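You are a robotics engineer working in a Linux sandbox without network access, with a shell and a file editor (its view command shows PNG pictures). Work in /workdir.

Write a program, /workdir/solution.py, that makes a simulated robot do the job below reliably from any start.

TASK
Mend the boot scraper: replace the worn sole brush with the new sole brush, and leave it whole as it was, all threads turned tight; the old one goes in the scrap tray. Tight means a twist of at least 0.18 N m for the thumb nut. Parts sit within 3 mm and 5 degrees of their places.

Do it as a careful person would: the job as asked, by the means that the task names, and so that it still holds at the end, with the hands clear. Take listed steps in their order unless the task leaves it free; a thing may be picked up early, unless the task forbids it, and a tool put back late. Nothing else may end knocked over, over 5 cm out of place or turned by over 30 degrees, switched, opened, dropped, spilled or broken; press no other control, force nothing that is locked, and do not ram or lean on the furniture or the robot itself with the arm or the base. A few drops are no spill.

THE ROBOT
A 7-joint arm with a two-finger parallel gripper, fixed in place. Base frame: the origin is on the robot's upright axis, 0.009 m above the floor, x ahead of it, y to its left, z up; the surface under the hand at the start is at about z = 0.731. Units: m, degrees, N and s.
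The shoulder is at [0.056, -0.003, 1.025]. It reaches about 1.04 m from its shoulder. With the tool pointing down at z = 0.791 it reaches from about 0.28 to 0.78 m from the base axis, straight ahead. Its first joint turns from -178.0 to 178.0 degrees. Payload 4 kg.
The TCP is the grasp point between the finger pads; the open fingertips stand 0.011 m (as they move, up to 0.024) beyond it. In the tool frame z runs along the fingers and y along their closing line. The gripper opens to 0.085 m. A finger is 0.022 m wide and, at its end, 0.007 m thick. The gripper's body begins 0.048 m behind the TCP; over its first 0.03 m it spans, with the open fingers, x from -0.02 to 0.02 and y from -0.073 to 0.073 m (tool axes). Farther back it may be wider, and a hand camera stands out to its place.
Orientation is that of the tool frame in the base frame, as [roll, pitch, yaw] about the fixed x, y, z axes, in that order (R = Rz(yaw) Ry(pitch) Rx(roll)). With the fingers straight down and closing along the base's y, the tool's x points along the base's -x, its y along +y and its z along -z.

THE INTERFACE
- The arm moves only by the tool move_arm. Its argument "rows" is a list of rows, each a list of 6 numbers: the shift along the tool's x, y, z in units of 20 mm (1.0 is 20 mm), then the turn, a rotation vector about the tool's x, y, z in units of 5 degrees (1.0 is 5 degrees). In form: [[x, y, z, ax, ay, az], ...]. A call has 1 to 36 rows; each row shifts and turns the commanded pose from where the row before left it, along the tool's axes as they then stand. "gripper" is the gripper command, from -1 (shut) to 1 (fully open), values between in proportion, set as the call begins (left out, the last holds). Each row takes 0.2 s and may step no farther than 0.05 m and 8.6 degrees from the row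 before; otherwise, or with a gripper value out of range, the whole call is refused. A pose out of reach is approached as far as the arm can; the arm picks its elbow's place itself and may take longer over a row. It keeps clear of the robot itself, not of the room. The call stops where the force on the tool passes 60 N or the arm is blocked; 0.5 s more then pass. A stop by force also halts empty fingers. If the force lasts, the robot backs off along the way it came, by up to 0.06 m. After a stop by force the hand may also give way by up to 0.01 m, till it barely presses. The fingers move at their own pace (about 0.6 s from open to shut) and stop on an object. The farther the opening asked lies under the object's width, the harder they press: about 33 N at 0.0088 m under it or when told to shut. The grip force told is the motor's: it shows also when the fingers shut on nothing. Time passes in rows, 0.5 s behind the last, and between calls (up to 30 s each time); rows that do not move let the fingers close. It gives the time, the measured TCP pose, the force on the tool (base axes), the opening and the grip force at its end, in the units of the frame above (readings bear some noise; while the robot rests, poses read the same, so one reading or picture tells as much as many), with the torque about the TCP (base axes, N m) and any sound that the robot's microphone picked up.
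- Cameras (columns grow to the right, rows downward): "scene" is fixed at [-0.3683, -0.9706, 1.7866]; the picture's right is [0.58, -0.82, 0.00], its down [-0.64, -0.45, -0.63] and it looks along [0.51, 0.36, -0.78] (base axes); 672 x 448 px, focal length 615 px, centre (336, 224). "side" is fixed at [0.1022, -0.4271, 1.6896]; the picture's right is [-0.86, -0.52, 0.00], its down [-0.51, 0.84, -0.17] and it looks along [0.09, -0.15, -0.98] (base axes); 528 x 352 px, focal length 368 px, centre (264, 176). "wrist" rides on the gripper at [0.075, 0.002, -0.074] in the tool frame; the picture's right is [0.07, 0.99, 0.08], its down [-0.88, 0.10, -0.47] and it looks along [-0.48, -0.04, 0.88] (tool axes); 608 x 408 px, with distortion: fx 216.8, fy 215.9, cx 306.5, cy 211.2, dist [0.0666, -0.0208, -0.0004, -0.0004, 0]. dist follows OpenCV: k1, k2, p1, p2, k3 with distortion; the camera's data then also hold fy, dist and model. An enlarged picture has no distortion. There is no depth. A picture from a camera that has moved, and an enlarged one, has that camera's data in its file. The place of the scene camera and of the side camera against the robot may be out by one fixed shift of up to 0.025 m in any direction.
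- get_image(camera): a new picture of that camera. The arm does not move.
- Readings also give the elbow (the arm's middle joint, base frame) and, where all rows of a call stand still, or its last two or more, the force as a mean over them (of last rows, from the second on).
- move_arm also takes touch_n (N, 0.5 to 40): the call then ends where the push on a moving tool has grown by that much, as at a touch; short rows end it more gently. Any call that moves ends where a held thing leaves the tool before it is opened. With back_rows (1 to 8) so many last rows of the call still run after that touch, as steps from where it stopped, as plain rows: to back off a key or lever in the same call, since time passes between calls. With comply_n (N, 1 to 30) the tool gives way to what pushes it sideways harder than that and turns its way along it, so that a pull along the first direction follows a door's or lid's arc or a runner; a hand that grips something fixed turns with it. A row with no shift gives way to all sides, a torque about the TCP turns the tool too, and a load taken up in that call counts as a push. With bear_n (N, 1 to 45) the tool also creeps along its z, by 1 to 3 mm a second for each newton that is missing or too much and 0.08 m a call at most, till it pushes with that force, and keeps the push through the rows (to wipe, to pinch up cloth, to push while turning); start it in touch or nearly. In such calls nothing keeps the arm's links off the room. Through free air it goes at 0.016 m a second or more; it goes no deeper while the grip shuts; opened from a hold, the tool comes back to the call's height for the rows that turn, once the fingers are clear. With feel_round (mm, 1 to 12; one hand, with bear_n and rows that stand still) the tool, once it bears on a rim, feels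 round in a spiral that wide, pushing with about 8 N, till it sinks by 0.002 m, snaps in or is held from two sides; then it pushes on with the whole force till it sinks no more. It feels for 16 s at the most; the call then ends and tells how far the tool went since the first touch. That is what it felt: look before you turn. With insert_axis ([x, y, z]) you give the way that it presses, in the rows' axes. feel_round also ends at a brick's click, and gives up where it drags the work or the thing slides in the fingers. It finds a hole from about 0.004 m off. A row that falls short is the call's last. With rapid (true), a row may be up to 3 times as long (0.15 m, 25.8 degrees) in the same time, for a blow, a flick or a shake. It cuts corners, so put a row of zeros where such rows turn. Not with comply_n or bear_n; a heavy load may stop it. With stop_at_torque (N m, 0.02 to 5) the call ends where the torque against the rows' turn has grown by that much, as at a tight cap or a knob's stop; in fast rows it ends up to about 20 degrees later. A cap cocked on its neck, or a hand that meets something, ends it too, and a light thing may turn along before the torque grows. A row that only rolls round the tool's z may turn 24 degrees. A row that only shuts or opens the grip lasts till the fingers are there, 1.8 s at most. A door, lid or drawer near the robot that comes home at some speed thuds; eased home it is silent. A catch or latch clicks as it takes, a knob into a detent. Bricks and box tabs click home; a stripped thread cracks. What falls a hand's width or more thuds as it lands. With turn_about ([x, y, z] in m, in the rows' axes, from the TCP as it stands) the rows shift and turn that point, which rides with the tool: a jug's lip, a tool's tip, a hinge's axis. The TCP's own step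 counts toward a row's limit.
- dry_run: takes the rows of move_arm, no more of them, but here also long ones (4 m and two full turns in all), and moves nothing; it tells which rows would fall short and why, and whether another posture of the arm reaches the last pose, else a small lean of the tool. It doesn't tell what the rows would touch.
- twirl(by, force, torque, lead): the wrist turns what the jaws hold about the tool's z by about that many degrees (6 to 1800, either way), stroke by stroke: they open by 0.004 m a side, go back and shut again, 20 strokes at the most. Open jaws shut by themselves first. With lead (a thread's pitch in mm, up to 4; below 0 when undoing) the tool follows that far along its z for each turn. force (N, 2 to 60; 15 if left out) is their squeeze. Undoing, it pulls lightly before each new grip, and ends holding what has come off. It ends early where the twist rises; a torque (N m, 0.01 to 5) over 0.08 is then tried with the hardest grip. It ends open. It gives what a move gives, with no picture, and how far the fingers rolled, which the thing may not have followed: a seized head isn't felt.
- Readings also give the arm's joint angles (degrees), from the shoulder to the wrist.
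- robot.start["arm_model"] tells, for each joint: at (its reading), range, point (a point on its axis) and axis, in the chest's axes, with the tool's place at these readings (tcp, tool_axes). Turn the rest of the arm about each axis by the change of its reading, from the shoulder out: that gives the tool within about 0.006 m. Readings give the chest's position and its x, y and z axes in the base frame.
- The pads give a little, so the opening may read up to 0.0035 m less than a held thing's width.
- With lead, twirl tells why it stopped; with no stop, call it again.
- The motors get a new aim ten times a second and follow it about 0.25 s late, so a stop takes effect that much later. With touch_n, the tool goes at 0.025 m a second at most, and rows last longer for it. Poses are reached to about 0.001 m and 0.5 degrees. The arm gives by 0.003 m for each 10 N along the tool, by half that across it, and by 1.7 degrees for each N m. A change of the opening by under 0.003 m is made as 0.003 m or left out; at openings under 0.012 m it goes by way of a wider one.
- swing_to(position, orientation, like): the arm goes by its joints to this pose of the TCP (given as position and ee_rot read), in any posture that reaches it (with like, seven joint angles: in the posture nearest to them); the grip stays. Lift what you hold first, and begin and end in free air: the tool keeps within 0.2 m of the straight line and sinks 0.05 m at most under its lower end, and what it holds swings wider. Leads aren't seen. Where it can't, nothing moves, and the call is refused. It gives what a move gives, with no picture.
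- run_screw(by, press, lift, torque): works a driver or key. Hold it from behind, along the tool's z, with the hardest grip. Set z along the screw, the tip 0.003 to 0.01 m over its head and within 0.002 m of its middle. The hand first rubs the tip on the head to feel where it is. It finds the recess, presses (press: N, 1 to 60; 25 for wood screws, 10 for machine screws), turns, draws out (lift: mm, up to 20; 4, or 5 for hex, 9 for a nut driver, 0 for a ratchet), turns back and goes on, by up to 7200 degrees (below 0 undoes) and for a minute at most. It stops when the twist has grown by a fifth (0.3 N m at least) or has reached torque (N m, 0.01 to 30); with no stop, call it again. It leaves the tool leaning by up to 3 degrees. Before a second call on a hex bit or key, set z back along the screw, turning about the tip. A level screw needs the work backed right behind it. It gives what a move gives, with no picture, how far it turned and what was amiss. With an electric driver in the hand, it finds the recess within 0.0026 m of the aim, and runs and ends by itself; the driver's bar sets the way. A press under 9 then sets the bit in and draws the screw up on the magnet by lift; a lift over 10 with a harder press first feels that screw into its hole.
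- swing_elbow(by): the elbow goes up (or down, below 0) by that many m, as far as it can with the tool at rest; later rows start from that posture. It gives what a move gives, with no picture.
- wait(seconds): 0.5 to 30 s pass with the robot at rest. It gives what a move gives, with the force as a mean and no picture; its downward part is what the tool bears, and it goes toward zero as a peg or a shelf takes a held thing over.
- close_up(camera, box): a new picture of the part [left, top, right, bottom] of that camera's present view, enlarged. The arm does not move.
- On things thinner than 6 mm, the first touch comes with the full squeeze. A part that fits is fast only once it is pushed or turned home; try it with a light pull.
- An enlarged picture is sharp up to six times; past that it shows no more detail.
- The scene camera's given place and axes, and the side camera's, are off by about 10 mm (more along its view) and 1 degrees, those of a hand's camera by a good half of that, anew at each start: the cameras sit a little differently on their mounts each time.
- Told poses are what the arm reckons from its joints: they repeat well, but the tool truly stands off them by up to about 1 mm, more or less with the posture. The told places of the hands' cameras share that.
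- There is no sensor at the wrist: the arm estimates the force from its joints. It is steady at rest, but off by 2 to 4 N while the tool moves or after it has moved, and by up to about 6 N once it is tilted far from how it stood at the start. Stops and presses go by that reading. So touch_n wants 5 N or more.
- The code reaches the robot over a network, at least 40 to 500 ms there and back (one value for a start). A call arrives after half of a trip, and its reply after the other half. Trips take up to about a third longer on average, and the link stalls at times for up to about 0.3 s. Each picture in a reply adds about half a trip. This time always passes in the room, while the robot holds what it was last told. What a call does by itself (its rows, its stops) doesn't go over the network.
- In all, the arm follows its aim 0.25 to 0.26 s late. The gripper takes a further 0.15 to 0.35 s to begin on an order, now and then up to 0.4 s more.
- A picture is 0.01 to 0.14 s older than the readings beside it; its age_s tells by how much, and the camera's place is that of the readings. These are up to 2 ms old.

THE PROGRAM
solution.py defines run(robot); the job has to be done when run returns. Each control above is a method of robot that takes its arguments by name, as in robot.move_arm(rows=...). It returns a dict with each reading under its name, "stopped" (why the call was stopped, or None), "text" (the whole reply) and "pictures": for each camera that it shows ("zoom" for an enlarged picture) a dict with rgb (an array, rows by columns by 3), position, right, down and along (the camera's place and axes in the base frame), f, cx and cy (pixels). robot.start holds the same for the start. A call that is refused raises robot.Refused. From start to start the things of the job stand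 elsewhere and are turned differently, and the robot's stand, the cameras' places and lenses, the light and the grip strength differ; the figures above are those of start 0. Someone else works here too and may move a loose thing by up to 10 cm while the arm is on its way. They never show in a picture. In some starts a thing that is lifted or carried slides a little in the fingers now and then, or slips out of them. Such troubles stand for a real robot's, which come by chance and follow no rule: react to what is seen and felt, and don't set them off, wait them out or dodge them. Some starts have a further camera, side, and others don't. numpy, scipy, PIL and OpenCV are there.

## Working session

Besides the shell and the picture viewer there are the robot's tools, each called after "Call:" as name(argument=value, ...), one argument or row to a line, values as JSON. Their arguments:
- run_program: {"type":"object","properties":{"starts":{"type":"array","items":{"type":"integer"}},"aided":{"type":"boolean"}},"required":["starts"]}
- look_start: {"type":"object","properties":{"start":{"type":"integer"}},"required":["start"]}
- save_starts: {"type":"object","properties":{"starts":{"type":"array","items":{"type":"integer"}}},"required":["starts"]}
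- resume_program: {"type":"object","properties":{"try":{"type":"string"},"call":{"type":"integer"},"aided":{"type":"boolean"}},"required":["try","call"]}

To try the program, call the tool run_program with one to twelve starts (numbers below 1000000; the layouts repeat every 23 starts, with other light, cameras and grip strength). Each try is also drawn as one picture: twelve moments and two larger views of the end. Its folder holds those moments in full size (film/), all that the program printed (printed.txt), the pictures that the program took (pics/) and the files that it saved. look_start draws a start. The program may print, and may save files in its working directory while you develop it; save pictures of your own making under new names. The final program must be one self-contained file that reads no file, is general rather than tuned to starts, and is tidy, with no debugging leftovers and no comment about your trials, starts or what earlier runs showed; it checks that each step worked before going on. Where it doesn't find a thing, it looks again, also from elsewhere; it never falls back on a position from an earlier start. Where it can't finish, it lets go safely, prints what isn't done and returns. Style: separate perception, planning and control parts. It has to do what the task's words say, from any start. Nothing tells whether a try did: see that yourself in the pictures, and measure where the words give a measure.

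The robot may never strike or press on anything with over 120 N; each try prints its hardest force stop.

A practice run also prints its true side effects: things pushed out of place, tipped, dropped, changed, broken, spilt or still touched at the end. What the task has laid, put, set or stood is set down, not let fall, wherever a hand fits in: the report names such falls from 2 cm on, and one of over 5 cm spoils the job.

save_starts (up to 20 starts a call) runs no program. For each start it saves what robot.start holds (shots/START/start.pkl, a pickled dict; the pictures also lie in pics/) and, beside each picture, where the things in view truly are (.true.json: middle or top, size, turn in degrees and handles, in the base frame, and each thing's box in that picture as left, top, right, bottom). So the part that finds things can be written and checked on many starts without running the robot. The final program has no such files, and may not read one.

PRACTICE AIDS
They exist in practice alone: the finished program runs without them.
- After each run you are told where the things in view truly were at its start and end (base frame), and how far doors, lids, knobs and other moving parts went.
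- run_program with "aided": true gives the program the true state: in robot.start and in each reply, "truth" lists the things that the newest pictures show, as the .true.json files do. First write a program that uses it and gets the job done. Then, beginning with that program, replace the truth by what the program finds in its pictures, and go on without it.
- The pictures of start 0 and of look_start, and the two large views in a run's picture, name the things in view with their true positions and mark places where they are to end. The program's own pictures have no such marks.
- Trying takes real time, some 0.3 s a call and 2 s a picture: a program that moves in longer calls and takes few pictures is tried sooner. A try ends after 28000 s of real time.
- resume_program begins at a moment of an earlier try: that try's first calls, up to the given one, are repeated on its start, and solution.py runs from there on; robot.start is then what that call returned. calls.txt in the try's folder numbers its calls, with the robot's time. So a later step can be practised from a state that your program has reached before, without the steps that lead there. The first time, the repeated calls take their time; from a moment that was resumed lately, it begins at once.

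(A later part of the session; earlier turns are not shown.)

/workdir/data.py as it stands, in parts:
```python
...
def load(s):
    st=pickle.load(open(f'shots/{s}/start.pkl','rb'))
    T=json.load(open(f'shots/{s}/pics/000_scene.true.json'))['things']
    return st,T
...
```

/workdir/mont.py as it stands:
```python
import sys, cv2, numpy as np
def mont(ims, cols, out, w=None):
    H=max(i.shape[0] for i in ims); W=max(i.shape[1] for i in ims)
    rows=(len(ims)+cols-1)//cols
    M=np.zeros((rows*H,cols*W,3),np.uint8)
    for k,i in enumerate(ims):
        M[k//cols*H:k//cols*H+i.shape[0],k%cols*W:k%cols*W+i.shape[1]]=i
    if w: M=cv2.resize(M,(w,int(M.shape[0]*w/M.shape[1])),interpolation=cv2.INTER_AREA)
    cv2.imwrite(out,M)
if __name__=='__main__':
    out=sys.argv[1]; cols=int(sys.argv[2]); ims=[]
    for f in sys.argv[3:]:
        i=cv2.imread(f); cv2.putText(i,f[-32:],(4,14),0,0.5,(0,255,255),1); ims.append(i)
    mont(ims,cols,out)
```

View /workdir/start0/pics/000_scene.png

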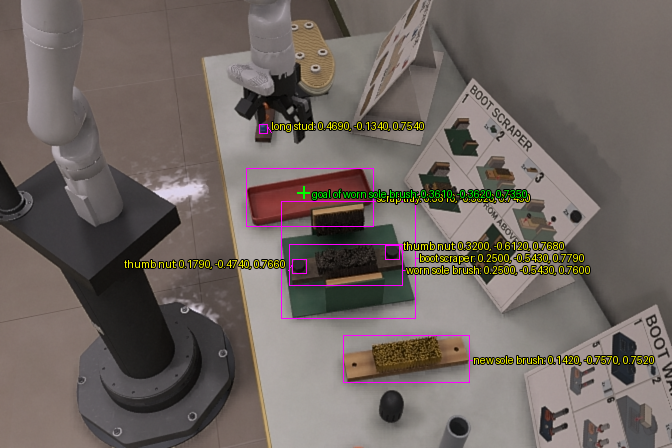

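```bash
cd /workdir && cat devlib.py e2.py e3.py e4.py; ls runs; python3 -c "
import json
T=json.load(open('shots/0/pics/000_scene.true.json'))
for t in T['things']: print(t)
print([k for k in T])
"
```

```text
import numpy as np, pickle
from scipy.spatial.transform import Rotation as Rot
def down(yaw):
    c,s=np.cos(np.radians(yaw)),np.sin(np.radians(yaw))
    return np.array([[c,s,0],[s,-c,0],[0,0,-1.0]])
class A:
    def __init__(s,robot):
        s.r=robot; s.last=robot.start; s.log=[]; s.truth={}; s.note(robot.start,'start')
    def note(s,r,tag):
        if 'position' in r: s.last=r
        s.log.append((tag,r))
        return r
    def save(s): pickle.dump(s.log,open('log.pkl','wb'))
    @property
    def p(s): return np.array(s.last['position'])
    @property
    def R(s): return Rot.from_euler('xyz',s.last['ee_rot'],degrees=True).as_matrix()
    def show(s,tag):
        r=s.last
        print(tag,'t',r['time_s'],r['position'],r['ee_rot'],'F',r['ft_force'],'M',r['moment'],'w',r['grip_width'],r['grasp_force'],'j',r['joint angles'],r['stopped'],list(r.get('pictures',{})))
    def go(s,p,R=None,step=0.03,ang=8,**kw):
        p0,R0=s.p,s.R
        R=R0 if R is None else R
        rv=Rot.from_matrix(R0.T@R).as_rotvec()
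        n=int(max(1,np.ceil(np.linalg.norm(p-p0)/step),np.ceil(np.degrees(np.linalg.norm(rv))/ang)))
        rows=[]
        for i in range(n):
            Ri=R0@Rot.from_rotvec(rv*i/n).as_matrix()
            rows.append([*(Ri.T@(p-p0)/n/0.02),*(np.degrees(rv)/n/5)])
        for i in range(0,n,36):
            r=s.note(s.r.move_arm(rows=[[float(x) for x in q] for q in rows[i:i+36]],**kw),'go')
            if r['stopped']: break
        s.show('go %s'%np.round(p,4))
        return r
    def grip(s,w,n=1):
        r=s.note(s.r.move_arm(rows=[[0]*6]*n,gripper=float(np.clip(w/0.085*2-1,-1,1))),'grip'); s.show('grip'); return r
    def img(s,cam='wrist',tag='img'):
        return s.note(s.r.get_image(camera=cam),tag)
    def zoom(s,cam,box,tag='zoom'):
        return s.note(s.r.close_up(camera=cam,box=[int(b) for b in box]),tag)
def proj(c,P):
    d=np.asarray(P)-c['position']; z=d@c['along']; x=d@c['right']/z; y=d@c['down']/z
    if 'dist' in c:
        k1,k2,p1,p2,k3=c['dist']; r2=x*x+y*y; g=1+k1*r2+k2*r2*r2
        x,y=x*g+2*p1*x*y+p2*(r2+2*x*x),y*g+p1*(r2+2*y*y)+2*p2*x*y
    return np.stack([c['cx']+c['f']*x,c['cy']+c.get('fy',c['f'])*y],-1)
def things(r,name):
    t=r['truth']
    if isinstance(t,dict): t=t['things']
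    return [x for x in t if x['name']==name and 'centre' in x]
def zoom_at(a,P,half=51,tag='zoom'):
    r=a.img(tag=tag+'_full'); q=proj(r['pictures']['wrist'],P); h=half*2/3
    q=np.clip(q,[half,h],[608-half,408-h])
    return a.zoom('wrist',[q[0]-half,q[1]-h,q[0]+half,q[1]+h],tag)
def extra(r):
    print('   >>',[l for l in r['text'].split('\n') if l.split(':')[0] not in ('time_s','position','ee_rot','ft_force','moment','grip_width','grasp_force','joint angles','elbow','chest position','chest axes')],[k for k in r if k not in ('time_s','position','ee_rot','ft_force','moment','grip_width','grasp_force','joint angles','elbow','chest position','chest axes','text','truth','pictures','stopped')])
def tr(r):
    t=r.get('truth') or []
    if isinstance(t,dict): t=t['things']
    for x in t:
        if 'centre' in x and x['name'] in('thumb nut','boot scraper','worn sole brush','new sole brush'): print('      T',x['name'],x['centre'],x['yaw'],x['tilt'],x['foot_top_z'])
UP=np.array([0,0,1.0])
def lean(yaw,t): return down(yaw)@Rot.from_euler('y',t,degrees=True).as_matrix()
def run(robot):
    a=A(robot)
    try:
        st=robot.start
        sc=things(st,'boot scraper')[0]; c=np.array(sc['centre']); z0=sc['foot_top_z'][0]
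        yaw=sc['yaw']+90
        u=np.array([np.cos(np.radians(yaw)),np.sin(np.radians(yaw)),0]); v=np.cross(UP,u)
        for k,nt in enumerate(things(st,'thumb nut')):
            n=np.array(nt['centre']); n[2]=nt['foot_top_z'][1]
            a.go(n+0.15*UP,down(yaw),gripper=0.1)
            a.go(n+0.04*UP,down(yaw)); tr(zoom_at(a,n))
            a.go(n+0.009*UP,down(yaw),step=0.01,touch_n=8)
            a.go(n+0.009*UP,down(yaw))
            a.grip(0.024); a.grip(0.024,3); tr(zoom_at(a,n))
            for i in range(8):
                r=a.note(robot.twirl(by=-720,lead=-1.25,force=20,torque=1.0),'twirl'); a.show('twirl'); extra(r); tr(a.img())
                if r['grasp_force']>3: break
            tr(zoom_at(a,n))
            a.go(a.p+0.03*UP,step=0.005,touch_n=8); tr(zoom_at(a,n))
            a.zoom('scene',[265,200,445,320])
            P=n+0.065*v+0.005*u*(2*k-1); P[2]=a.p[2]
            a.go(P,down(yaw+90)); tr(zoom_at(a,n-0.01*UP))
            P[2]=z0+0.008+0.02
            a.go(P,down(yaw+90),step=0.003,touch_n=6); extra(a.last)
            a.grip(0.045); extra(a.last)
            a.go(a.p+0.05*UP); tr(zoom_at(a,P))
            a.go(a.p+0.08*UP)
        a.zoom('scene',[265,200,445,320])
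    finally:
        a.save()
def run(robot):
    a=A(robot)
    try:
        r=a.img('scene'); tr(r); st=r
        sc=things(st,'boot scraper')[0]; c=np.array(sc['centre']); z0=sc['foot_top_z'][0]; c[2]=z0
        yaw=sc['yaw']+90
        u=np.array([np.cos(np.radians(yaw)),np.sin(np.radians(yaw)),0]); v=np.cross(UP,u)
        R=lean(yaw,25)
        a.go(c+0.2*UP-0.07*u,R,gripper=0.6)
        for i in range(3):
            a.note(robot.wait(seconds=0.5),'w'); a.show('wait')
        for d in ([0.025,0,0],[0.025,0,0],[-0.025,0,0],[-0.025,0,0],[0,0.025,0],[0,-0.025,0],[0,0,0.5],[0,0,-0.5]):
            a.note(robot.move_arm(rows=[d+[0,0,0]]),'m'); a.show(str(d))
            a.note(robot.wait(seconds=1),'w'); a.show('   wait')
        a.img()
        tip=c-0.066*u+(0.008+0.007)*UP
        G=tip-0.0215*R[:,2]
        a.go(G+0.06*UP,R); a.img()
        a.go(G,R,step=0.005,touch_n=7); a.img(); a.zoom('scene',[265,200,445,320])
        a.grip(0.0); a.grip(0.0,3); tr(a.img())
        a.go(a.p+0.035*UP,step=0.003,touch_n=12); tr(a.img()); a.zoom('scene',[265,200,445,320])
        a.note(robot.wait(seconds=3),'w'); a.show('   wait')
        for sg in (-1,1): tr(zoom_at(a,c+sg*0.099*u+0.06*UP))
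        a.go(a.p+0.08*UP); tr(a.img())
        for sg in (-1,1): tr(zoom_at(a,c+sg*0.099*u+0.03*UP))
        t=things(st,'scrap tray'); print(t)
        tc=np.array([0.361,-0.362,0.735]); ty=-41
        tu=np.array([np.cos(np.radians(ty)),np.sin(np.radians(ty)),0]); R2=lean(ty,25)
        G2=tc-0.066*tu+0.007*UP-0.0215*R2[:,2]
        a.go(np.r_[G2[:2],a.p[2]],R2); tr(a.img())
        a.go(G2+0.02*UP,R2)
        a.go(G2-0.005*UP,R2,step=0.002,touch_n=6); tr(a.img()); a.zoom('scene',[230,140,410,260])
        a.grip(0.06); extra(a.last)
        a.go(a.p+0.12*UP); tr(a.img())
        a.go(G+0.12*UP,R)
        for sg in (-1,1): tr(zoom_at(a,c+sg*0.099*u+0.03*UP))
        a.go(G+0.04*UP,R)
        for sg in (-1,1): tr(zoom_at(a,c+sg*0.099*u+0.03*UP))
        a.zoom('scene',[265,200,445,320])
    finally:
        a.save()
import time
def run(robot):
    a=A(robot); T0=time.time()
    def nut(tag):
        r=a.img(); 
        print('     ',tag,'wall',round(time.time()-T0,1),[(x['centre'],x['yaw'],x['tilt'],x['foot_top_z']) for x in things(r,'thumb nut')][:1],[(x['centre'],x['yaw']) for x in things(r,'boot scraper')])
    def mv(rows,tag,**kw):
        r=a.note(robot.move_arm(rows=rows,**kw),tag); a.show(tag); extra(r); return r
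    try:
        st=a.img('scene')
        n=np.array([0.2213,-0.4224,0.7583]); S=np.array([0.1785,-0.4737,0.765]); R=down(-44)
        a.go(n+0.15*UP,R,gripper=0.0)
        a.go(n+0.04*UP,R); a.go(n+0.011*UP,R,step=0.005,touch_n=7)
        a.grip(0.0); nut('gripped')
        a.go(a.p+0.036*UP,R); nut('lifted')
        R=down(100)
        a.go(np.r_[S[:2],a.p[2]],R); a.go(np.r_[S[:2],a.p[2]],R); nut('above')
        a.go(a.p-0.02*UP,R,step=0.001,touch_n=6); nut('touch')
        mv([[0]*6]*3,'bear',bear_n=5); nut('bear')
        for i in range(4):
            mv([[0,0,0,0,0,2]]*7,'turn',bear_n=5,stop_at_torque=0.4); nut('turn')
        mv([[0,0,-0.025,0,0,0]]*8,'pull',touch_n=9); nut('pull')
        mv([[0]*6]*3,'bear',bear_n=2); nut('bear')
        for i in range(3):
            r=a.note(robot.twirl(by=1800,lead=1.2,force=20,torque=0.3),'twirl'); a.show('twirl'); extra(r); nut('twirl')
            if r['stopped']: break
        r=a.note(robot.twirl(by=90,lead=1.2,force=20,torque=0.3),'twirl'); a.show('twirl'); extra(r); nut('twirl')
        a.grip(0.0); a.grip(0.0,3)
        for i in range(8):
            mv([[0,0,0,0,0,0.2],[0]*6,[0]*6,[0]*6],'1deg'); nut('1deg')
    finally:
        a.save()
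003_start0
004_start0
005_start0
006_start0
008_start0
008_start10
008_start12
008_start17
008_start2
008_start20
008_start21
008_start5
008_start6
008_start7
008_start8
008_start9
{'name': 'boot scraper', 'centre': [0.25, -0.543, 0.779], 'size': [0.202, 0.251, 0.096], 'yaw': -135.0, 'tilt': 0, 'foot_top_z': [0.731, 0.828], 'box': [281, 201, 415, 318]}
{'name': 'new sole brush', 'centre': [0.142, -0.757, 0.752], 'size': [0.05, 0.231, 0.042], 'yaw': 45.0, 'tilt': 0, 'foot_top_z': [0.731, 0.774], 'box': [343, 335, 469, 382]}
{'name': 'thumb nut', 'centre': [0.179, -0.474, 0.766], 'size': [0.028, 0.028, 0.019], 'yaw': -135.0, 'tilt': 0, 'foot_top_z': [0.756, 0.776], 'box': [292, 259, 306, 273]}
{'name': 'thumb nut', 'centre': [0.32, -0.612, 0.768], 'size': [0.028, 0.028, 0.019], 'yaw': -117.0, 'tilt': 0, 'foot_top_z': [0.759, 0.778], 'box': [385, 245, 399, 259]}
{'name': 'worn sole brush', 'centre': [0.25, -0.543, 0.76], 'size': [0.05, 0.231, 0.042], 'yaw': -135.0, 'tilt': 0, 'foot_top_z': [0.739, 0.781], 'box': [289, 244, 402, 285]}
{'name': 'scrap tray', 'top': [0.361, -0.362, 0.735], 'size': [0.095, 0.274], 'yaw': -131.0}
{'name': 'scrap tray', 'centre': [0.361, -0.362, 0.745], 'size': [0.101, 0.28, 0.027], 'yaw': -131.0, 'tilt': 0, 'foot_top_z': [0.731, 0.758], 'box': [246, 168, 373, 226]}
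{'name': 'long stud', 'centre': [0.469, -0.134, 0.754], 'size': [0.017, 0.02, 0.024], 'yaw': -146.0, 'tilt': 0, 'foot_top_z': [0.742, 0.766], 'box': [259, 124, 267, 133]}
{'name': 'short stud', 'centre': [0.506, -0.109, 0.752], 'size': [0.017, 0.02, 0.019], 'yaw': -146.0, 'tilt': 0, 'foot_top_z': [0.742, 0.761]}
['time_s', 'things']
```

```bash
cd /workdir && ls runs/003_start0/pics runs/005_start0/pics | head -120; cat runs/005_start0/printed.txt | cut -c1-260 | tail -60
```

```text
runs/003_start0/pics:
000_scene.json
000_scene.png
000_side.json
000_side.png
000_wrist.json
000_wrist.png
001_zoom.json
001_zoom.png
002_zoom.json
002_zoom.png
003_zoom.json
003_zoom.png
007_wrist.json
007_wrist.png
009_wrist.json
009_wrist.png
011_wrist.json
011_wrist.png
012_zoom.json
012_zoom.png
016_wrist.json
016_wrist.png
018_wrist.json
018_wrist.png
020_zoom.json
020_zoom.png

runs/005_start0/pics:
077_scene.json
077_scene.png
099_wrist.json
099_wrist.png
101_wrist.json
101_wrist.png
103_wrist.json
103_wrist.png
104_zoom.json
104_zoom.png
107_wrist.json
107_wrist.png
109_wrist.json
109_wrist.png
110_zoom.json
110_zoom.png
112_wrist.json
112_wrist.png
113_zoom.json
113_zoom.png
114_wrist.json
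114_wrist.png
115_zoom.json
115_zoom.png
117_wrist.json
117_wrist.png
118_wrist.json
118_wrist.png
119_zoom.json
119_zoom.png
120_wrist.json
120_wrist.png
121_zoom.json
121_zoom.png
124_wrist.json
124_wrist.png
127_wrist.json
127_wrist.png
128_zoom.json
128_zoom.png
131_wrist.json
131_wrist.png
133_wrist.json
133_wrist.png
134_zoom.json
134_zoom.png
135_wrist.json
135_wrist.png
136_zoom.json
136_zoom.png
138_wrist.json
138_wrist.png
139_zoom.json
139_zoom.png
140_wrist.json
140_wrist.png
141_zoom.json
141_zoom.png
142_zoom.json
142_zoom.png
go [ 0.1969 -0.4899  0.8808] t 513.9 [0.1961, -0.4894, 0.8816] [179.7, -24.7, -43.6] F [0.8, -1.0, -1.8] M [0.17, 0.11, 0.07] w 0.0504 32.3 j [-90.5, 27.9, -8.9, 111.0, -27.7, 24.3, 63.3] None []
      T boot scraper [0.25, -0.542, 0.779] -134.0 0 [0.731, 0.828]
      T new sole brush [0.142, -0.757, 0.752] 45.0 0 [0.731, 0.774]
      T thumb nut [0.221, -0.422, 0.749] 134.0 0 [0.739, 0.758]
      T thumb nut [0.368, -0.57, 0.749] 150.0 0 [0.739, 0.758]
      T worn sole brush [0.25, -0.541, 0.874] -134.0 0 [0.852, 0.896]
      T boot scraper [0.25, -0.542, 0.779] -134.0 0 [0.731, 0.828]
      T new sole brush [0.142, -0.757, 0.752] 45.0 0 [0.731, 0.774]
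      T thumb nut [0.221, -0.422, 0.749] 134.0 0 [0.739, 0.758]
      T thumb nut [0.368, -0.57, 0.749] 150.0 0 [0.739, 0.758]
      T worn sole brush [0.249, -0.541, 0.873] -134.0 0 [0.851, 0.895]
      T boot scraper [0.25, -0.542, 0.779] -134.0 0 [0.731, 0.828]
      T new sole brush [0.142, -0.757, 0.752] 45.0 0 [0.731, 0.774]
      T thumb nut [0.221, -0.422, 0.749] 134.0 0 [0.739, 0.758]
      T thumb nut [0.368, -0.57, 0.749] 150.0 0 [0.739, 0.758]
      T worn sole brush [0.249, -0.541, 0.873] -134.0 0 [0.851, 0.895]
[{'name': 'scrap tray', 'centre': [0.361, -0.362, 0.745], 'size': [0.101, 0.28, 0.027], 'yaw': -131.0, 'tilt': 0, 'foot_top_z': [0.731, 0.758]}]
go [ 0.3043 -0.3127  0.8816] t 518.1 [0.3034, -0.3125, 0.8809] [-179.8, -25.1, -41.2] F [0.1, -1.3, -1.3] M [0.28, 0.09, 0.12] w 0.0504 32.6 j [-66.8, 15.4, -10.6, 134.2, -32.6, 7.7, 47.5] None []
      T boot scraper [0.25, -0.542, 0.779] -134.0 0 [0.731, 0.828]
      T new sole brush [0.142, -0.757, 0.752] 45.0 0 [0.731, 0.774]
      T thumb nut [0.221, -0.422, 0.749] 134.0 0 [0.739, 0.758]
      T thumb nut [0.368, -0.57, 0.749] 150.0 0 [0.739, 0.758]
      T worn sole brush [0.359, -0.362, 0.874] -132.0 0 [0.853, 0.896]
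go [ 0.3043 -0.3127  0.7815] t 520.1 [0.3046, -0.3133, 0.7811] [-180.0, -25.3, -40.7] F [-0.4, -1.3, -1.0] M [0.32, 0.04, 0.21] w 0.0504 32.8 j [-79.6, 38.5, -29.5, 139.1, -28.6, -20.9, 48.1] None []
go [ 0.3043 -0.3127  0.7565] t 523.3 [0.3053, -0.3134, 0.763] [179.9, -25.2, -41.2] F [-1.3, -0.3, -0.1] M [-0.01, -0.17, 0.27] w 0.0504 32.8 j [-79.4, 42.7, -30.1, 139.3, -28.4, -25.4, 48.1] stopped in row 12: the force on the tool changed by as much as was a
      T boot scraper [0.25, -0.542, 0.779] -134.0 0 [0.731, 0.828]
      T new sole brush [0.142, -0.757, 0.752] 45.0 0 [0.731, 0.774]
      T thumb nut [0.221, -0.422, 0.749] 134.0 0 [0.739, 0.758]
      T thumb nut [0.368, -0.57, 0.749] 150.0 0 [0.739, 0.758]
      T worn sole brush [0.361, -0.362, 0.756] -132.0 0 [0.735, 0.778]
grip t 525.4 [0.3054, -0.3134, 0.763] [179.9, -25.1, -41.2] F [-0.9, -0.5, 0.0] M [0.11, -0.04, 0.27] w 0.0604 0.0 j [-79.4, 42.6, -30.0, 139.2, -28.5, -25.3, 48.1] None []
   >> ['mean force: [-0.96, -0.59, -0.09]', "joints allow a turn about the tool's z of: [280.0, -240.0]"] ['mean force', "joints allow a turn about the tool's z of"]
go [ 0.3054 -0.3134  0.883 ] t 527.7 [0.3059, -0.3138, 0.8823] [180.0, -24.9, -41.2] F [0.2, -0.3, 0.3] M [0.1, 0.07, 0.09] w 0.0604 0.0 j [-62.5, 15.1, -6.2, 133.6, -33.6, 8.8, 47.9] None []
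      T boot scraper [0.25, -0.542, 0.779] -134.0 0 [0.731, 0.828]
      T new sole brush [0.142, -0.757, 0.752] 45.0 0 [0.731, 0.774]
      T thumb nut [0.221, -0.422, 0.749] 134.0 0 [0.739, 0.758]
      T thumb nut [0.368, -0.57, 0.749] 150.0 0 [0.739, 0.758]
      T worn sole brush [0.361, -0.362, 0.756] -132.0 0 [0.735, 0.778]
go [ 0.196  -0.4898  0.8855] t 531.0 [0.1971, -0.4892, 0.887] [179.9, -25.0, -43.6] F [-0.1, -1.3, 0.9] M [0.25, 0.11, 0.12] w 0.0604 0.0 j [-87.8, 27.0, -5.1, 110.9, -31.7, 26.1, 66.7] None []
      T boot scraper [0.25, -0.542, 0.779] -134.0 0 [0.731, 0.828]
      T new sole brush [0.142, -0.757, 0.752] 45.0 0 [0.731, 0.774]
      T thumb nut [0.221, -0.422, 0.749] 134.0 0 [0.739, 0.758]
      T thumb nut [0.368, -0.57, 0.749] 150.0 0 [0.739, 0.758]
      T worn sole brush [0.361, -0.362, 0.756] -132.0 0 [0.735, 0.778]
      T boot scraper [0.25, -0.542, 0.779] -134.0 0 [0.731, 0.828]
      T new sole brush [0.142, -0.757, 0.752] 45.0 0 [0.731, 0.774]
      T thumb nut [0.221, -0.422, 0.749] 134.0 0 [0.739, 0.758]
      T thumb nut [0.368, -0.57, 0.749] 150.0 0 [0.739, 0.758]
      T worn sole brush [0.361, -0.362, 0.756] -132.0 0 [0.735, 0.778]
go [ 0.196  -0.4898  0.8055] t 533.9 [0.1956, -0.4905, 0.8053] [179.9, -24.8, -44.2] F [-0.5, -0.8, 0.1] M [0.19, -0.05, 0.29] w 0.0604 0.1 j [-94.1, 37.9, -14.3, 114.3, -36.8, 11.6, 75.1] None []
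      T boot scraper [0.25, -0.542, 0.779] -134.0 0 [0.731, 0.828]
      T new sole brush [0.142, -0.757, 0.752] 45.0 0 [0.731, 0.774]
      T thumb nut [0.221, -0.422, 0.749] 134.0 0 [0.739, 0.758]
      T thumb nut [0.368, -0.57, 0.749] 150.0 0 [0.739, 0.758]
      T worn sole brush [0.361, -0.362, 0.756] -132.0 0 [0.735, 0.778]
      T boot scraper [0.25, -0.542, 0.779] -134.0 0 [0.731, 0.828]
      T new sole brush [0.142, -0.757, 0.752] 45.0 0 [0.731, 0.774]
      T thumb nut [0.221, -0.422, 0.749] 134.0 0 [0.739, 0.758]
      T thumb nut [0.368, -0.57, 0.749] 150.0 0 [0.739, 0.758]
      T worn sole brush [0.361, -0.362, 0.756] -132.0 0 [0.735, 0.778]
```

```bash
cd /workdir && cat runs/006_start0/printed.txt | cut -c1-330 | head -70
```

```text
go [ 0.2213 -0.4224  0.9083] t 468.1 [0.221, -0.4223, 0.9069] [-179.7, -0.2, -44.0] F [-1.0, 0.0, -0.4] M [0.06, -0.22, 0.02] w 0.0424 0.0 j [-63.5, 27.5, 8.7, 97.9, -5.3, 55.0, 30.4] None []
go [ 0.2213 -0.4224  0.7983] t 469.7 [0.2205, -0.4223, 0.7983] [179.9, 0.3, -44.3] F [0.0, -0.9, 1.1] M [0.08, 0.04, 0.1] w 0.0424 0.1 j [-64.1, 38.1, 7.6, 104.1, -7.2, 38.4, 31.5] None []
go [ 0.2213 -0.4224  0.7693] t 471.7 [0.221, -0.4226, 0.7692] [179.8, -0.1, -43.8] F [0.2, -1.8, 1.4] M [0.28, -0.01, 0.09] w 0.0424 0.0 j [-64.7, 41.3, 6.7, 105.4, -7.8, 33.6, 32.4] None []
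grip t 473.5 [0.2211, -0.4227, 0.7696] [179.8, -0.1, -43.8] F [0.2, -1.8, 1.6] M [0.26, 0.01, 0.09] w 0.028 32.6 j [-64.7, 41.3, 6.8, 105.4, -7.8, 33.6, 32.4] None []
      gripped wall 6.3 [([0.22, -0.422, 0.749], 134.0, 0, [0.739, 0.758])] [([0.25, -0.542, 0.779], -134.0)]
go [ 0.2211 -0.4227  0.8056] t 475.1 [0.2213, -0.423, 0.8059] [-179.8, 0.0, -43.8] F [-1.6, -0.2, -0.1] M [-0.02, -0.28, -0.04] w 0.028 33.0 j [-64.4, 37.3, 7.3, 103.8, -7.2, 39.4, 32.1] None []
      lifted wall 8.2 [([0.221, -0.422, 0.784], 134.0, 1, [0.775, 0.794])] [([0.25, -0.542, 0.779], -134.0)]
go [ 0.1785 -0.4737  0.8059] t 479.9 [0.1784, -0.4732, 0.8056] [-179.8, -0.1, 99.8] F [-1.0, 1.4, 0.5] M [-0.15, -0.14, 0.04] w 0.028 33.0 j [-95.4, 45.3, -31.7, 95.5, 30.3, 48.2, 150.3] None []
go [ 0.1785 -0.4737  0.8056] t 480.8 [0.1784, -0.4733, 0.8056] [-179.8, -0.1, 99.8] F [-0.8, 0.1, 0.2] M [0.04, -0.11, 0.02] w 0.028 32.9 j [-95.4, 45.3, -31.7, 95.4, 30.3, 48.2, 150.4] None []
      above wall 13.4 [([0.178, -0.473, 0.785], -82.0, 0, [0.775, 0.795])] [([0.25, -0.542, 0.779], -134.0)]
go [ 0.1784 -0.4733  0.7856] t 484.1 [0.1792, -0.4739, 0.7965] [179.6, 0.4, 100.2] F [-0.8, -1.8, -1.5] M [0.25, -0.29, 0.0] w 0.028 32.7 j [-95.7, 46.1, -31.5, 96.2, 30.9, 46.2, 150.5] stopped in row 11: the force on the tool changed by as much as was asked; the commanded pose now lies on the row's line, as far along as the too
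      touch wall 17.0 [([0.179, -0.473, 0.774], -79.0, 0, [0.764, 0.784])] [([0.249, -0.542, 0.779], -134.0)]
bear t 485.9 [0.1793, -0.4739, 0.7964] [179.9, 0.2, 100.3] F [0.2, 0.3, 7.1] M [0.3, -0.25, -0.02] w 0.028 32.7 j [-95.4, 46.2, -31.4, 96.0, 31.0, 46.5, 150.4] None []
   >> ['mean force: [0.13, -0.31, 5.03]', "joints allow a turn about the tool's z of: [360.0, -50.0]"] ['mean force', "joints allow a turn about the tool's z of"]
      bear wall 19.7 [([0.179, -0.473, 0.774], -79.0, 0, [0.764, 0.784])] [([0.249, -0.542, 0.779], -134.0)]
turn t 488.8 [0.1791, -0.474, 0.7961] [179.7, -0.1, 30.2] F [1.0, -1.9, 4.3] M [0.17, -0.07, 0.1] w 0.028 32.8 j [-84.4, 42.5, -13.0, 96.5, 12.7, 42.3, 95.5] None []
   >> ["joints allow a turn about the tool's z of: [330.0, -120.0]"] ["joints allow a turn about the tool's z of"]
      turn wall 24.5 [([0.179, -0.473, 0.774], -149.0, 0, [0.764, 0.783])] [([0.249, -0.542, 0.779], -134.0)]
turn t 491.8 [0.1793, -0.4741, 0.7958] [-180.0, -0.2, -39.8] F [-0.8, 0.2, 5.4] M [-0.04, -0.16, -0.05] w 0.028 32.6 j [-72.2, 41.5, 6.1, 97.0, -6.2, 41.8, 41.6] None []
   >> ["joints allow a turn about the tool's z of: [260.0, -190.0]"] ["joints allow a turn about the tool's z of"]
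      turn wall 28.8 [([0.179, -0.473, 0.773], 141.0, 0, [0.764, 0.783])] [([0.249, -0.542, 0.779], -134.0)]
turn t 495.2 [0.1794, -0.4741, 0.7955] [-179.8, 0.0, -109.6] F [1.9, 0.9, 4.3] M [0.06, -0.16, 0.11] w 0.028 33.1 j [-60.4, 43.2, 25.0, 97.4, -24.5, 44.9, -12.5] None []
   >> ["joints allow a turn about the tool's z of: [190.0, -260.0]"] ["joints allow a turn about the tool's z of"]
      turn wall 33.9 [([0.179, -0.473, 0.773], 71.0, 0, [0.764, 0.783])] [([0.249, -0.542, 0.779], -134.0)]
turn t 498.2 [0.1795, -0.4742, 0.7954] [-179.9, 0.1, -179.5] F [2.0, -0.7, 4.9] M [0.19, -0.08, -0.03] w 0.028 32.6 j [-49.8, 47.6, 43.0, 97.9, -40.5, 51.1, -69.3] None []
   >> ["joints allow a turn about the tool's z of: [120.0, -330.0]"] ["joints allow a turn about the tool's z of"]
      turn wall 38.0 [([0.179, -0.473, 0.773], 1.0, 0, [0.763, 0.783])] [([0.249, -0.542, 0.779], -134.0)]
pull t 500.9 [0.1795, -0.4742, 0.7954] [-179.9, 0.1, -179.9] F [2.6, -3.4, -2.1] M [0.22, -0.03, -0.03] w 0.028 32.9 j [-49.8, 47.6, 43.2, 98.0, -40.6, 51.1, -69.7] None []
   >> ["joints allow a turn about the tool's z of: [120.0, -330.0]"] ["joints allow a turn about the tool's z of"]
      pull wall 41.4 [([0.179, -0.473, 0.773], 1.0, 0, [0.763, 0.783])] [([0.249, -0.542, 0.779], -134.0)]
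bear t 502.6 [0.1794, -0.4742, 0.7954] [-179.9, 0.1, -179.9] F [2.1, -1.6, 3.8] M [0.28, -0.04, -0.04] w 0.028 32.7 j [-49.8, 47.6, 43.1, 97.9, -40.6, 51.1, -69.6] None []
   >> ['mean force: [2.16, -2.0, 2.03]', "joints allow a turn about the tool's z of: [120.0, -330.0]"] ['mean force', "joints allow a turn about the tool's z of"]
      bear wall 44.0 [([0.179, -0.473, 0.773], 1.0, 0, [0.763, 0.783])] [([0.249, -0.542, 0.779], -134.0)]
twirl t 564.6 [0.1793, -0.4744, 0.7928] [-179.9, 0.4, 79.8] F [0.8, -0.7, 0.5] M [0.06, 0.12, 0.05] w 0.042 0.0 j [-40.9, 55.9, 61.4, 98.5, -55.7, 61.2, -158.7] None []
   >> ['mean force: [0.69, -0.62, 0.59]', 'fingers rolled: 820.0', 'strokes: 6'] ['mean force', 'fingers rolled', 'strokes']
      twirl wall 98.6 [([0.179, -0.473, 0.77], -99.0, 0, [0.761, 0.78])] [([0.249, -0.542, 0.779], -134.0)]
twirl t 624.5 [0.1791, -0.474, 0.7905] [180.0, -0.3, 79.3] F [-2.4, 0.2, -0.1] M [-0.03, -0.38, 0.09] w 0.042 0.2 j [-41.5, 56.2, 61.0, 97.9, -55.6, 61.9, -159.3] None []
   >> ['mean force: [-2.46, 0.17, -0.24]', 'fingers rolled: 720.0', 'strokes: 5'] ['mean force', 'fingers rolled', 'strokes']
      twirl wall 153.6 [([0.179, -0.473, 0.768], -100.0, 0, [0.758, 0.778])] [([0.249, -0.542, 0.779], -134.0)]
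twirl t 689.9 [0.1794, -0.474, 0.7882] [179.9, -0.2, -109.7] F [-0.1, -0.5, 0.9] M [0.15, -0.04, 0.07] w 0.0424 0.0 j [-62.1, 43.4, 21.7, 97.6, -21.6, 43.0, -15.4] the twist at the wrist rose to the torque asked for []
   >> ['mean force: [-0.04, -0.43, 1.03]', 'fingers rolled: 604.0', 'strokes: 6', 'stopped: the twist at the wrist rose to the torque asked for'] ['mean force', 'fingers rolled', 'strokes']
      twirl wall 216.1 [([0.179, -0.473, 0.766], 25.0, 0, [0.756, 0.776])] [([0.249, -0.542, 0.779], -134.0)]
twirl t 714.7 [0.1796, -0.4737, 0.7884] [-180.0, -0.1, -120.8] F [0.8, 0.7, 0.5] M [-0.07, 0.07, 0.09] w 0.0416 0.0 j [-60.1, 43.9, 25.0, 97.8, -24.9, 43.8, -23.6] the twist at the wrist rose to the torque asked for []
   >> ['mean force: [0.84, 0.6, 0.43]', 'fingers rolled: 60.0', 'strokes: 4', 'stopped: the twist at the wrist rose to the torque asked for'] ['mean force', 'fingers rolled', 'strokes']
      twirl wall 243.3 [([0.179, -0.473, 0.766], 19.0, 0, [0.756, 0.776])] [([0.249, -0.542, 0.779], -134.0)]
grip t 717.0 [0.1796, -0.4737, 0.7884] [180.0, -0.1, -120.6] F [1.1, 0.9, 1.8] M [0.12, 0.24, 0.11] w 0.0272 32.7 j [-60.1, 43.9, 25.0, 97.7, -24.8, 43.8, -23.5] None []
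grip t 718.3 [0.1796, -0.4737, 0.7883] [180.0, -0.1, -120.5] F [0.3, 1.0, 0.5] M [-0.24, -0.15, 0.26] w 0.0272 32.7 j [-60.2, 43.9, 24.9, 97.7, -24.8, 43.8, -23.4] None []
1deg t 719.9 [0.1797, -0.4736, 0.7883] [180.0, -0.1, -121.0] F [0.2, 1.2, 0.7] M [-0.26, -0.16, 0.37] w 0.0272 32.6 j [-60.1, 43.9, 25.1, 97.7, -25.0, 43.9, -23.8] None []
   >> ['mean force: [0.49, 0.71, 1.01]', "joints allow a turn about the tool's z of: [180.0, -270.0]"] ['mean force', "joints allow a turn about the tool's z of"]
      1deg wall 250.8 [([0.179, -0.473, 0.766], 18.0, 0, [0.756, 0.776])] [([0.249, -0.542, 0.779], -134.0)]
1deg t 721.8 [0.1797, -0.4736, 0.7883] [180.0, -0.1, -122.1] F [0.3, 0.8, 0.5] M [-0.27, -0.08, 0.41] w 0.0276 32.4 j [-59.9, 44.0, 25.4, 97.8, -25.3, 43.9, -24.6] None []
   >> ['mean force: [0.51, 0.91, 0.87]', "joints allow a turn about the tool's z of: [180.0, -270.0]"] ['mean force', "joints allow a turn about the tool's z of"]
      1deg wall 254.4 [([0.179, -0.473, 0.766], 18.0, 0, [0.756, 0.776])] [([0.249, -0.542, 0.779], -134.0)]
1deg t 723.7 [0.1797, -0.4735, 0.7883] [-179.9, -0.1, -123.0] F [0.9, 0.8, 1.0] M [0.09, 0.24, 0.32] w 0.0276 32.2 j [-59.8, 44.0, 25.6, 97.8, -25.5, 43.9, -25.3] None []
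   >> ['mean force: [0.43, 0.83, 0.83]', "joints allow a turn about the tool's z of: [180.0, -270.0]"] ['mean force', "joints allow a turn about the tool's z of"]
      1deg wall 258.2 [([0.179, -0.473, 0.766], 18.0, 0, [0.756, 0.776])] [([0.249, -0.542, 0.779], -134.0)]
1deg t 725.6 [0.1797, -0.4736, 0.7882] [-179.9, -0.1, -124.3] F [0.3, 0.5, 0.2] M [-0.31, -0.08, 0.42] w 0.0276 33.0 j [-59.6, 44.0, 25.9, 97.9, -25.9, 43.9, -26.3] None []
   >> ['mean force: [0.62, 0.61, 0.55]', "joints allow a turn about the tool's z of: [180.0, -270.0]"] ['mean force', "joints allow a turn about the tool's z of"]
      1deg wall 261.7 [([0.179, -0.473, 0.766], 17.0, 0, [0.756, 0.776])] [([0.249, -0.542, 0.779], -134.0)]
1deg t 727.6 [0.1798, -0.4735, 0.7882] [-179.9, -0.1, -125.0] F [0.7, 1.5, 1.2] M [-0.11, 0.06, 0.14] w 0.0276 32.6 j [-59.5, 44.0, 26.1, 97.9, -26.1, 44.0, -26.9] None []
   >> ['mean force: [0.71, 0.7, 0.44]', "joints allow a turn about the tool's z of: [180.0, -280.0]"] ['mean force', "joints allow a turn about the tool's z of"]
      1deg wall 265.3 [([0.179, -0.473, 0.766], 17.0, 0, [0.756, 0.776])] [([0.249, -0.542, 0.779], -134.0)]
1deg t 729.5 [0.1798, -0.4735, 0.7882] [-179.9, -0.1, -126.3] F [0.0, 2.0, 2.1] M [-0.25, -0.04, 0.05] w 0.0276 32.7 j [-59.3, 44.1, 26.4, 97.9, -26.4, 44.1, -27.8] None []
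   >> ['mean force: [0.25, 1.1, 0.92]', "joints allow a turn about the tool's z of: [180.0, -280.0]"] ['mean force', "joints allow a turn about the tool's z of"]
      1deg wall 268.8 [([0.179, -0.473, 0.766], 17.0, 0, [0.756, 0.776])] [([0.249, -0.542, 0.779], -134.0)]
1deg t 731.4 [0.1798, -0.4733, 0.7882] [-179.8, -0.1, -127.1] F [0.8, 1.1, 0.9] M [0.06, 0.17, 0.23] w 0.0276 33.2 j [-59.2, 44.1, 26.6, 97.9, -26.6, 44.1, -28.5] None []
   >> ['mean force: [0.18, 1.23, 0.83]', "joints allow a turn about the tool's z of: [180.0, -280.0]"] ['mean force', "joints allow a turn about the tool's z of"]
      1deg wall 272.0 [([0.179, -0.473, 0.766], 17.0, 0, [0.756, 0.776])] [([0.249, -0.542, 0.779], -134.0)]
1deg t 733.4 [0.1799, -0.4733, 0.7882] [-179.8, -0.1, -128.1] F [0.3, 0.2, 0.6] M [0.03, 0.13, 0.42] w 0.0276 32.3 j [-59.0, 44.2, 26.8, 98.0, -26.9, 44.1, -29.2] None []
   >> ['mean force: [-0.03, 0.95, 0.88]', "joints allow a turn about the tool's z of: [170.0, -280.0]"] ['mean force', "joints allow a turn about the tool's z of"]
```

```bash
cd /workdir && python3 mont.py v/m.png 3 runs/003_start0/pics/001_zoom.png runs/005_start0/pics/099_wrist.png runs/005_start0/pics/107_wrist.png runs/005_start0/pics/110_zoom.png runs/005_start0/pics/124_wrist.png runs/005_start0/pics/133_wrist.png; python3 -c "
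import cv2; i=cv2.imread('/workdir/v/m.png'); print(i.shape)"
```

```text
(896, 2016, 3)
```

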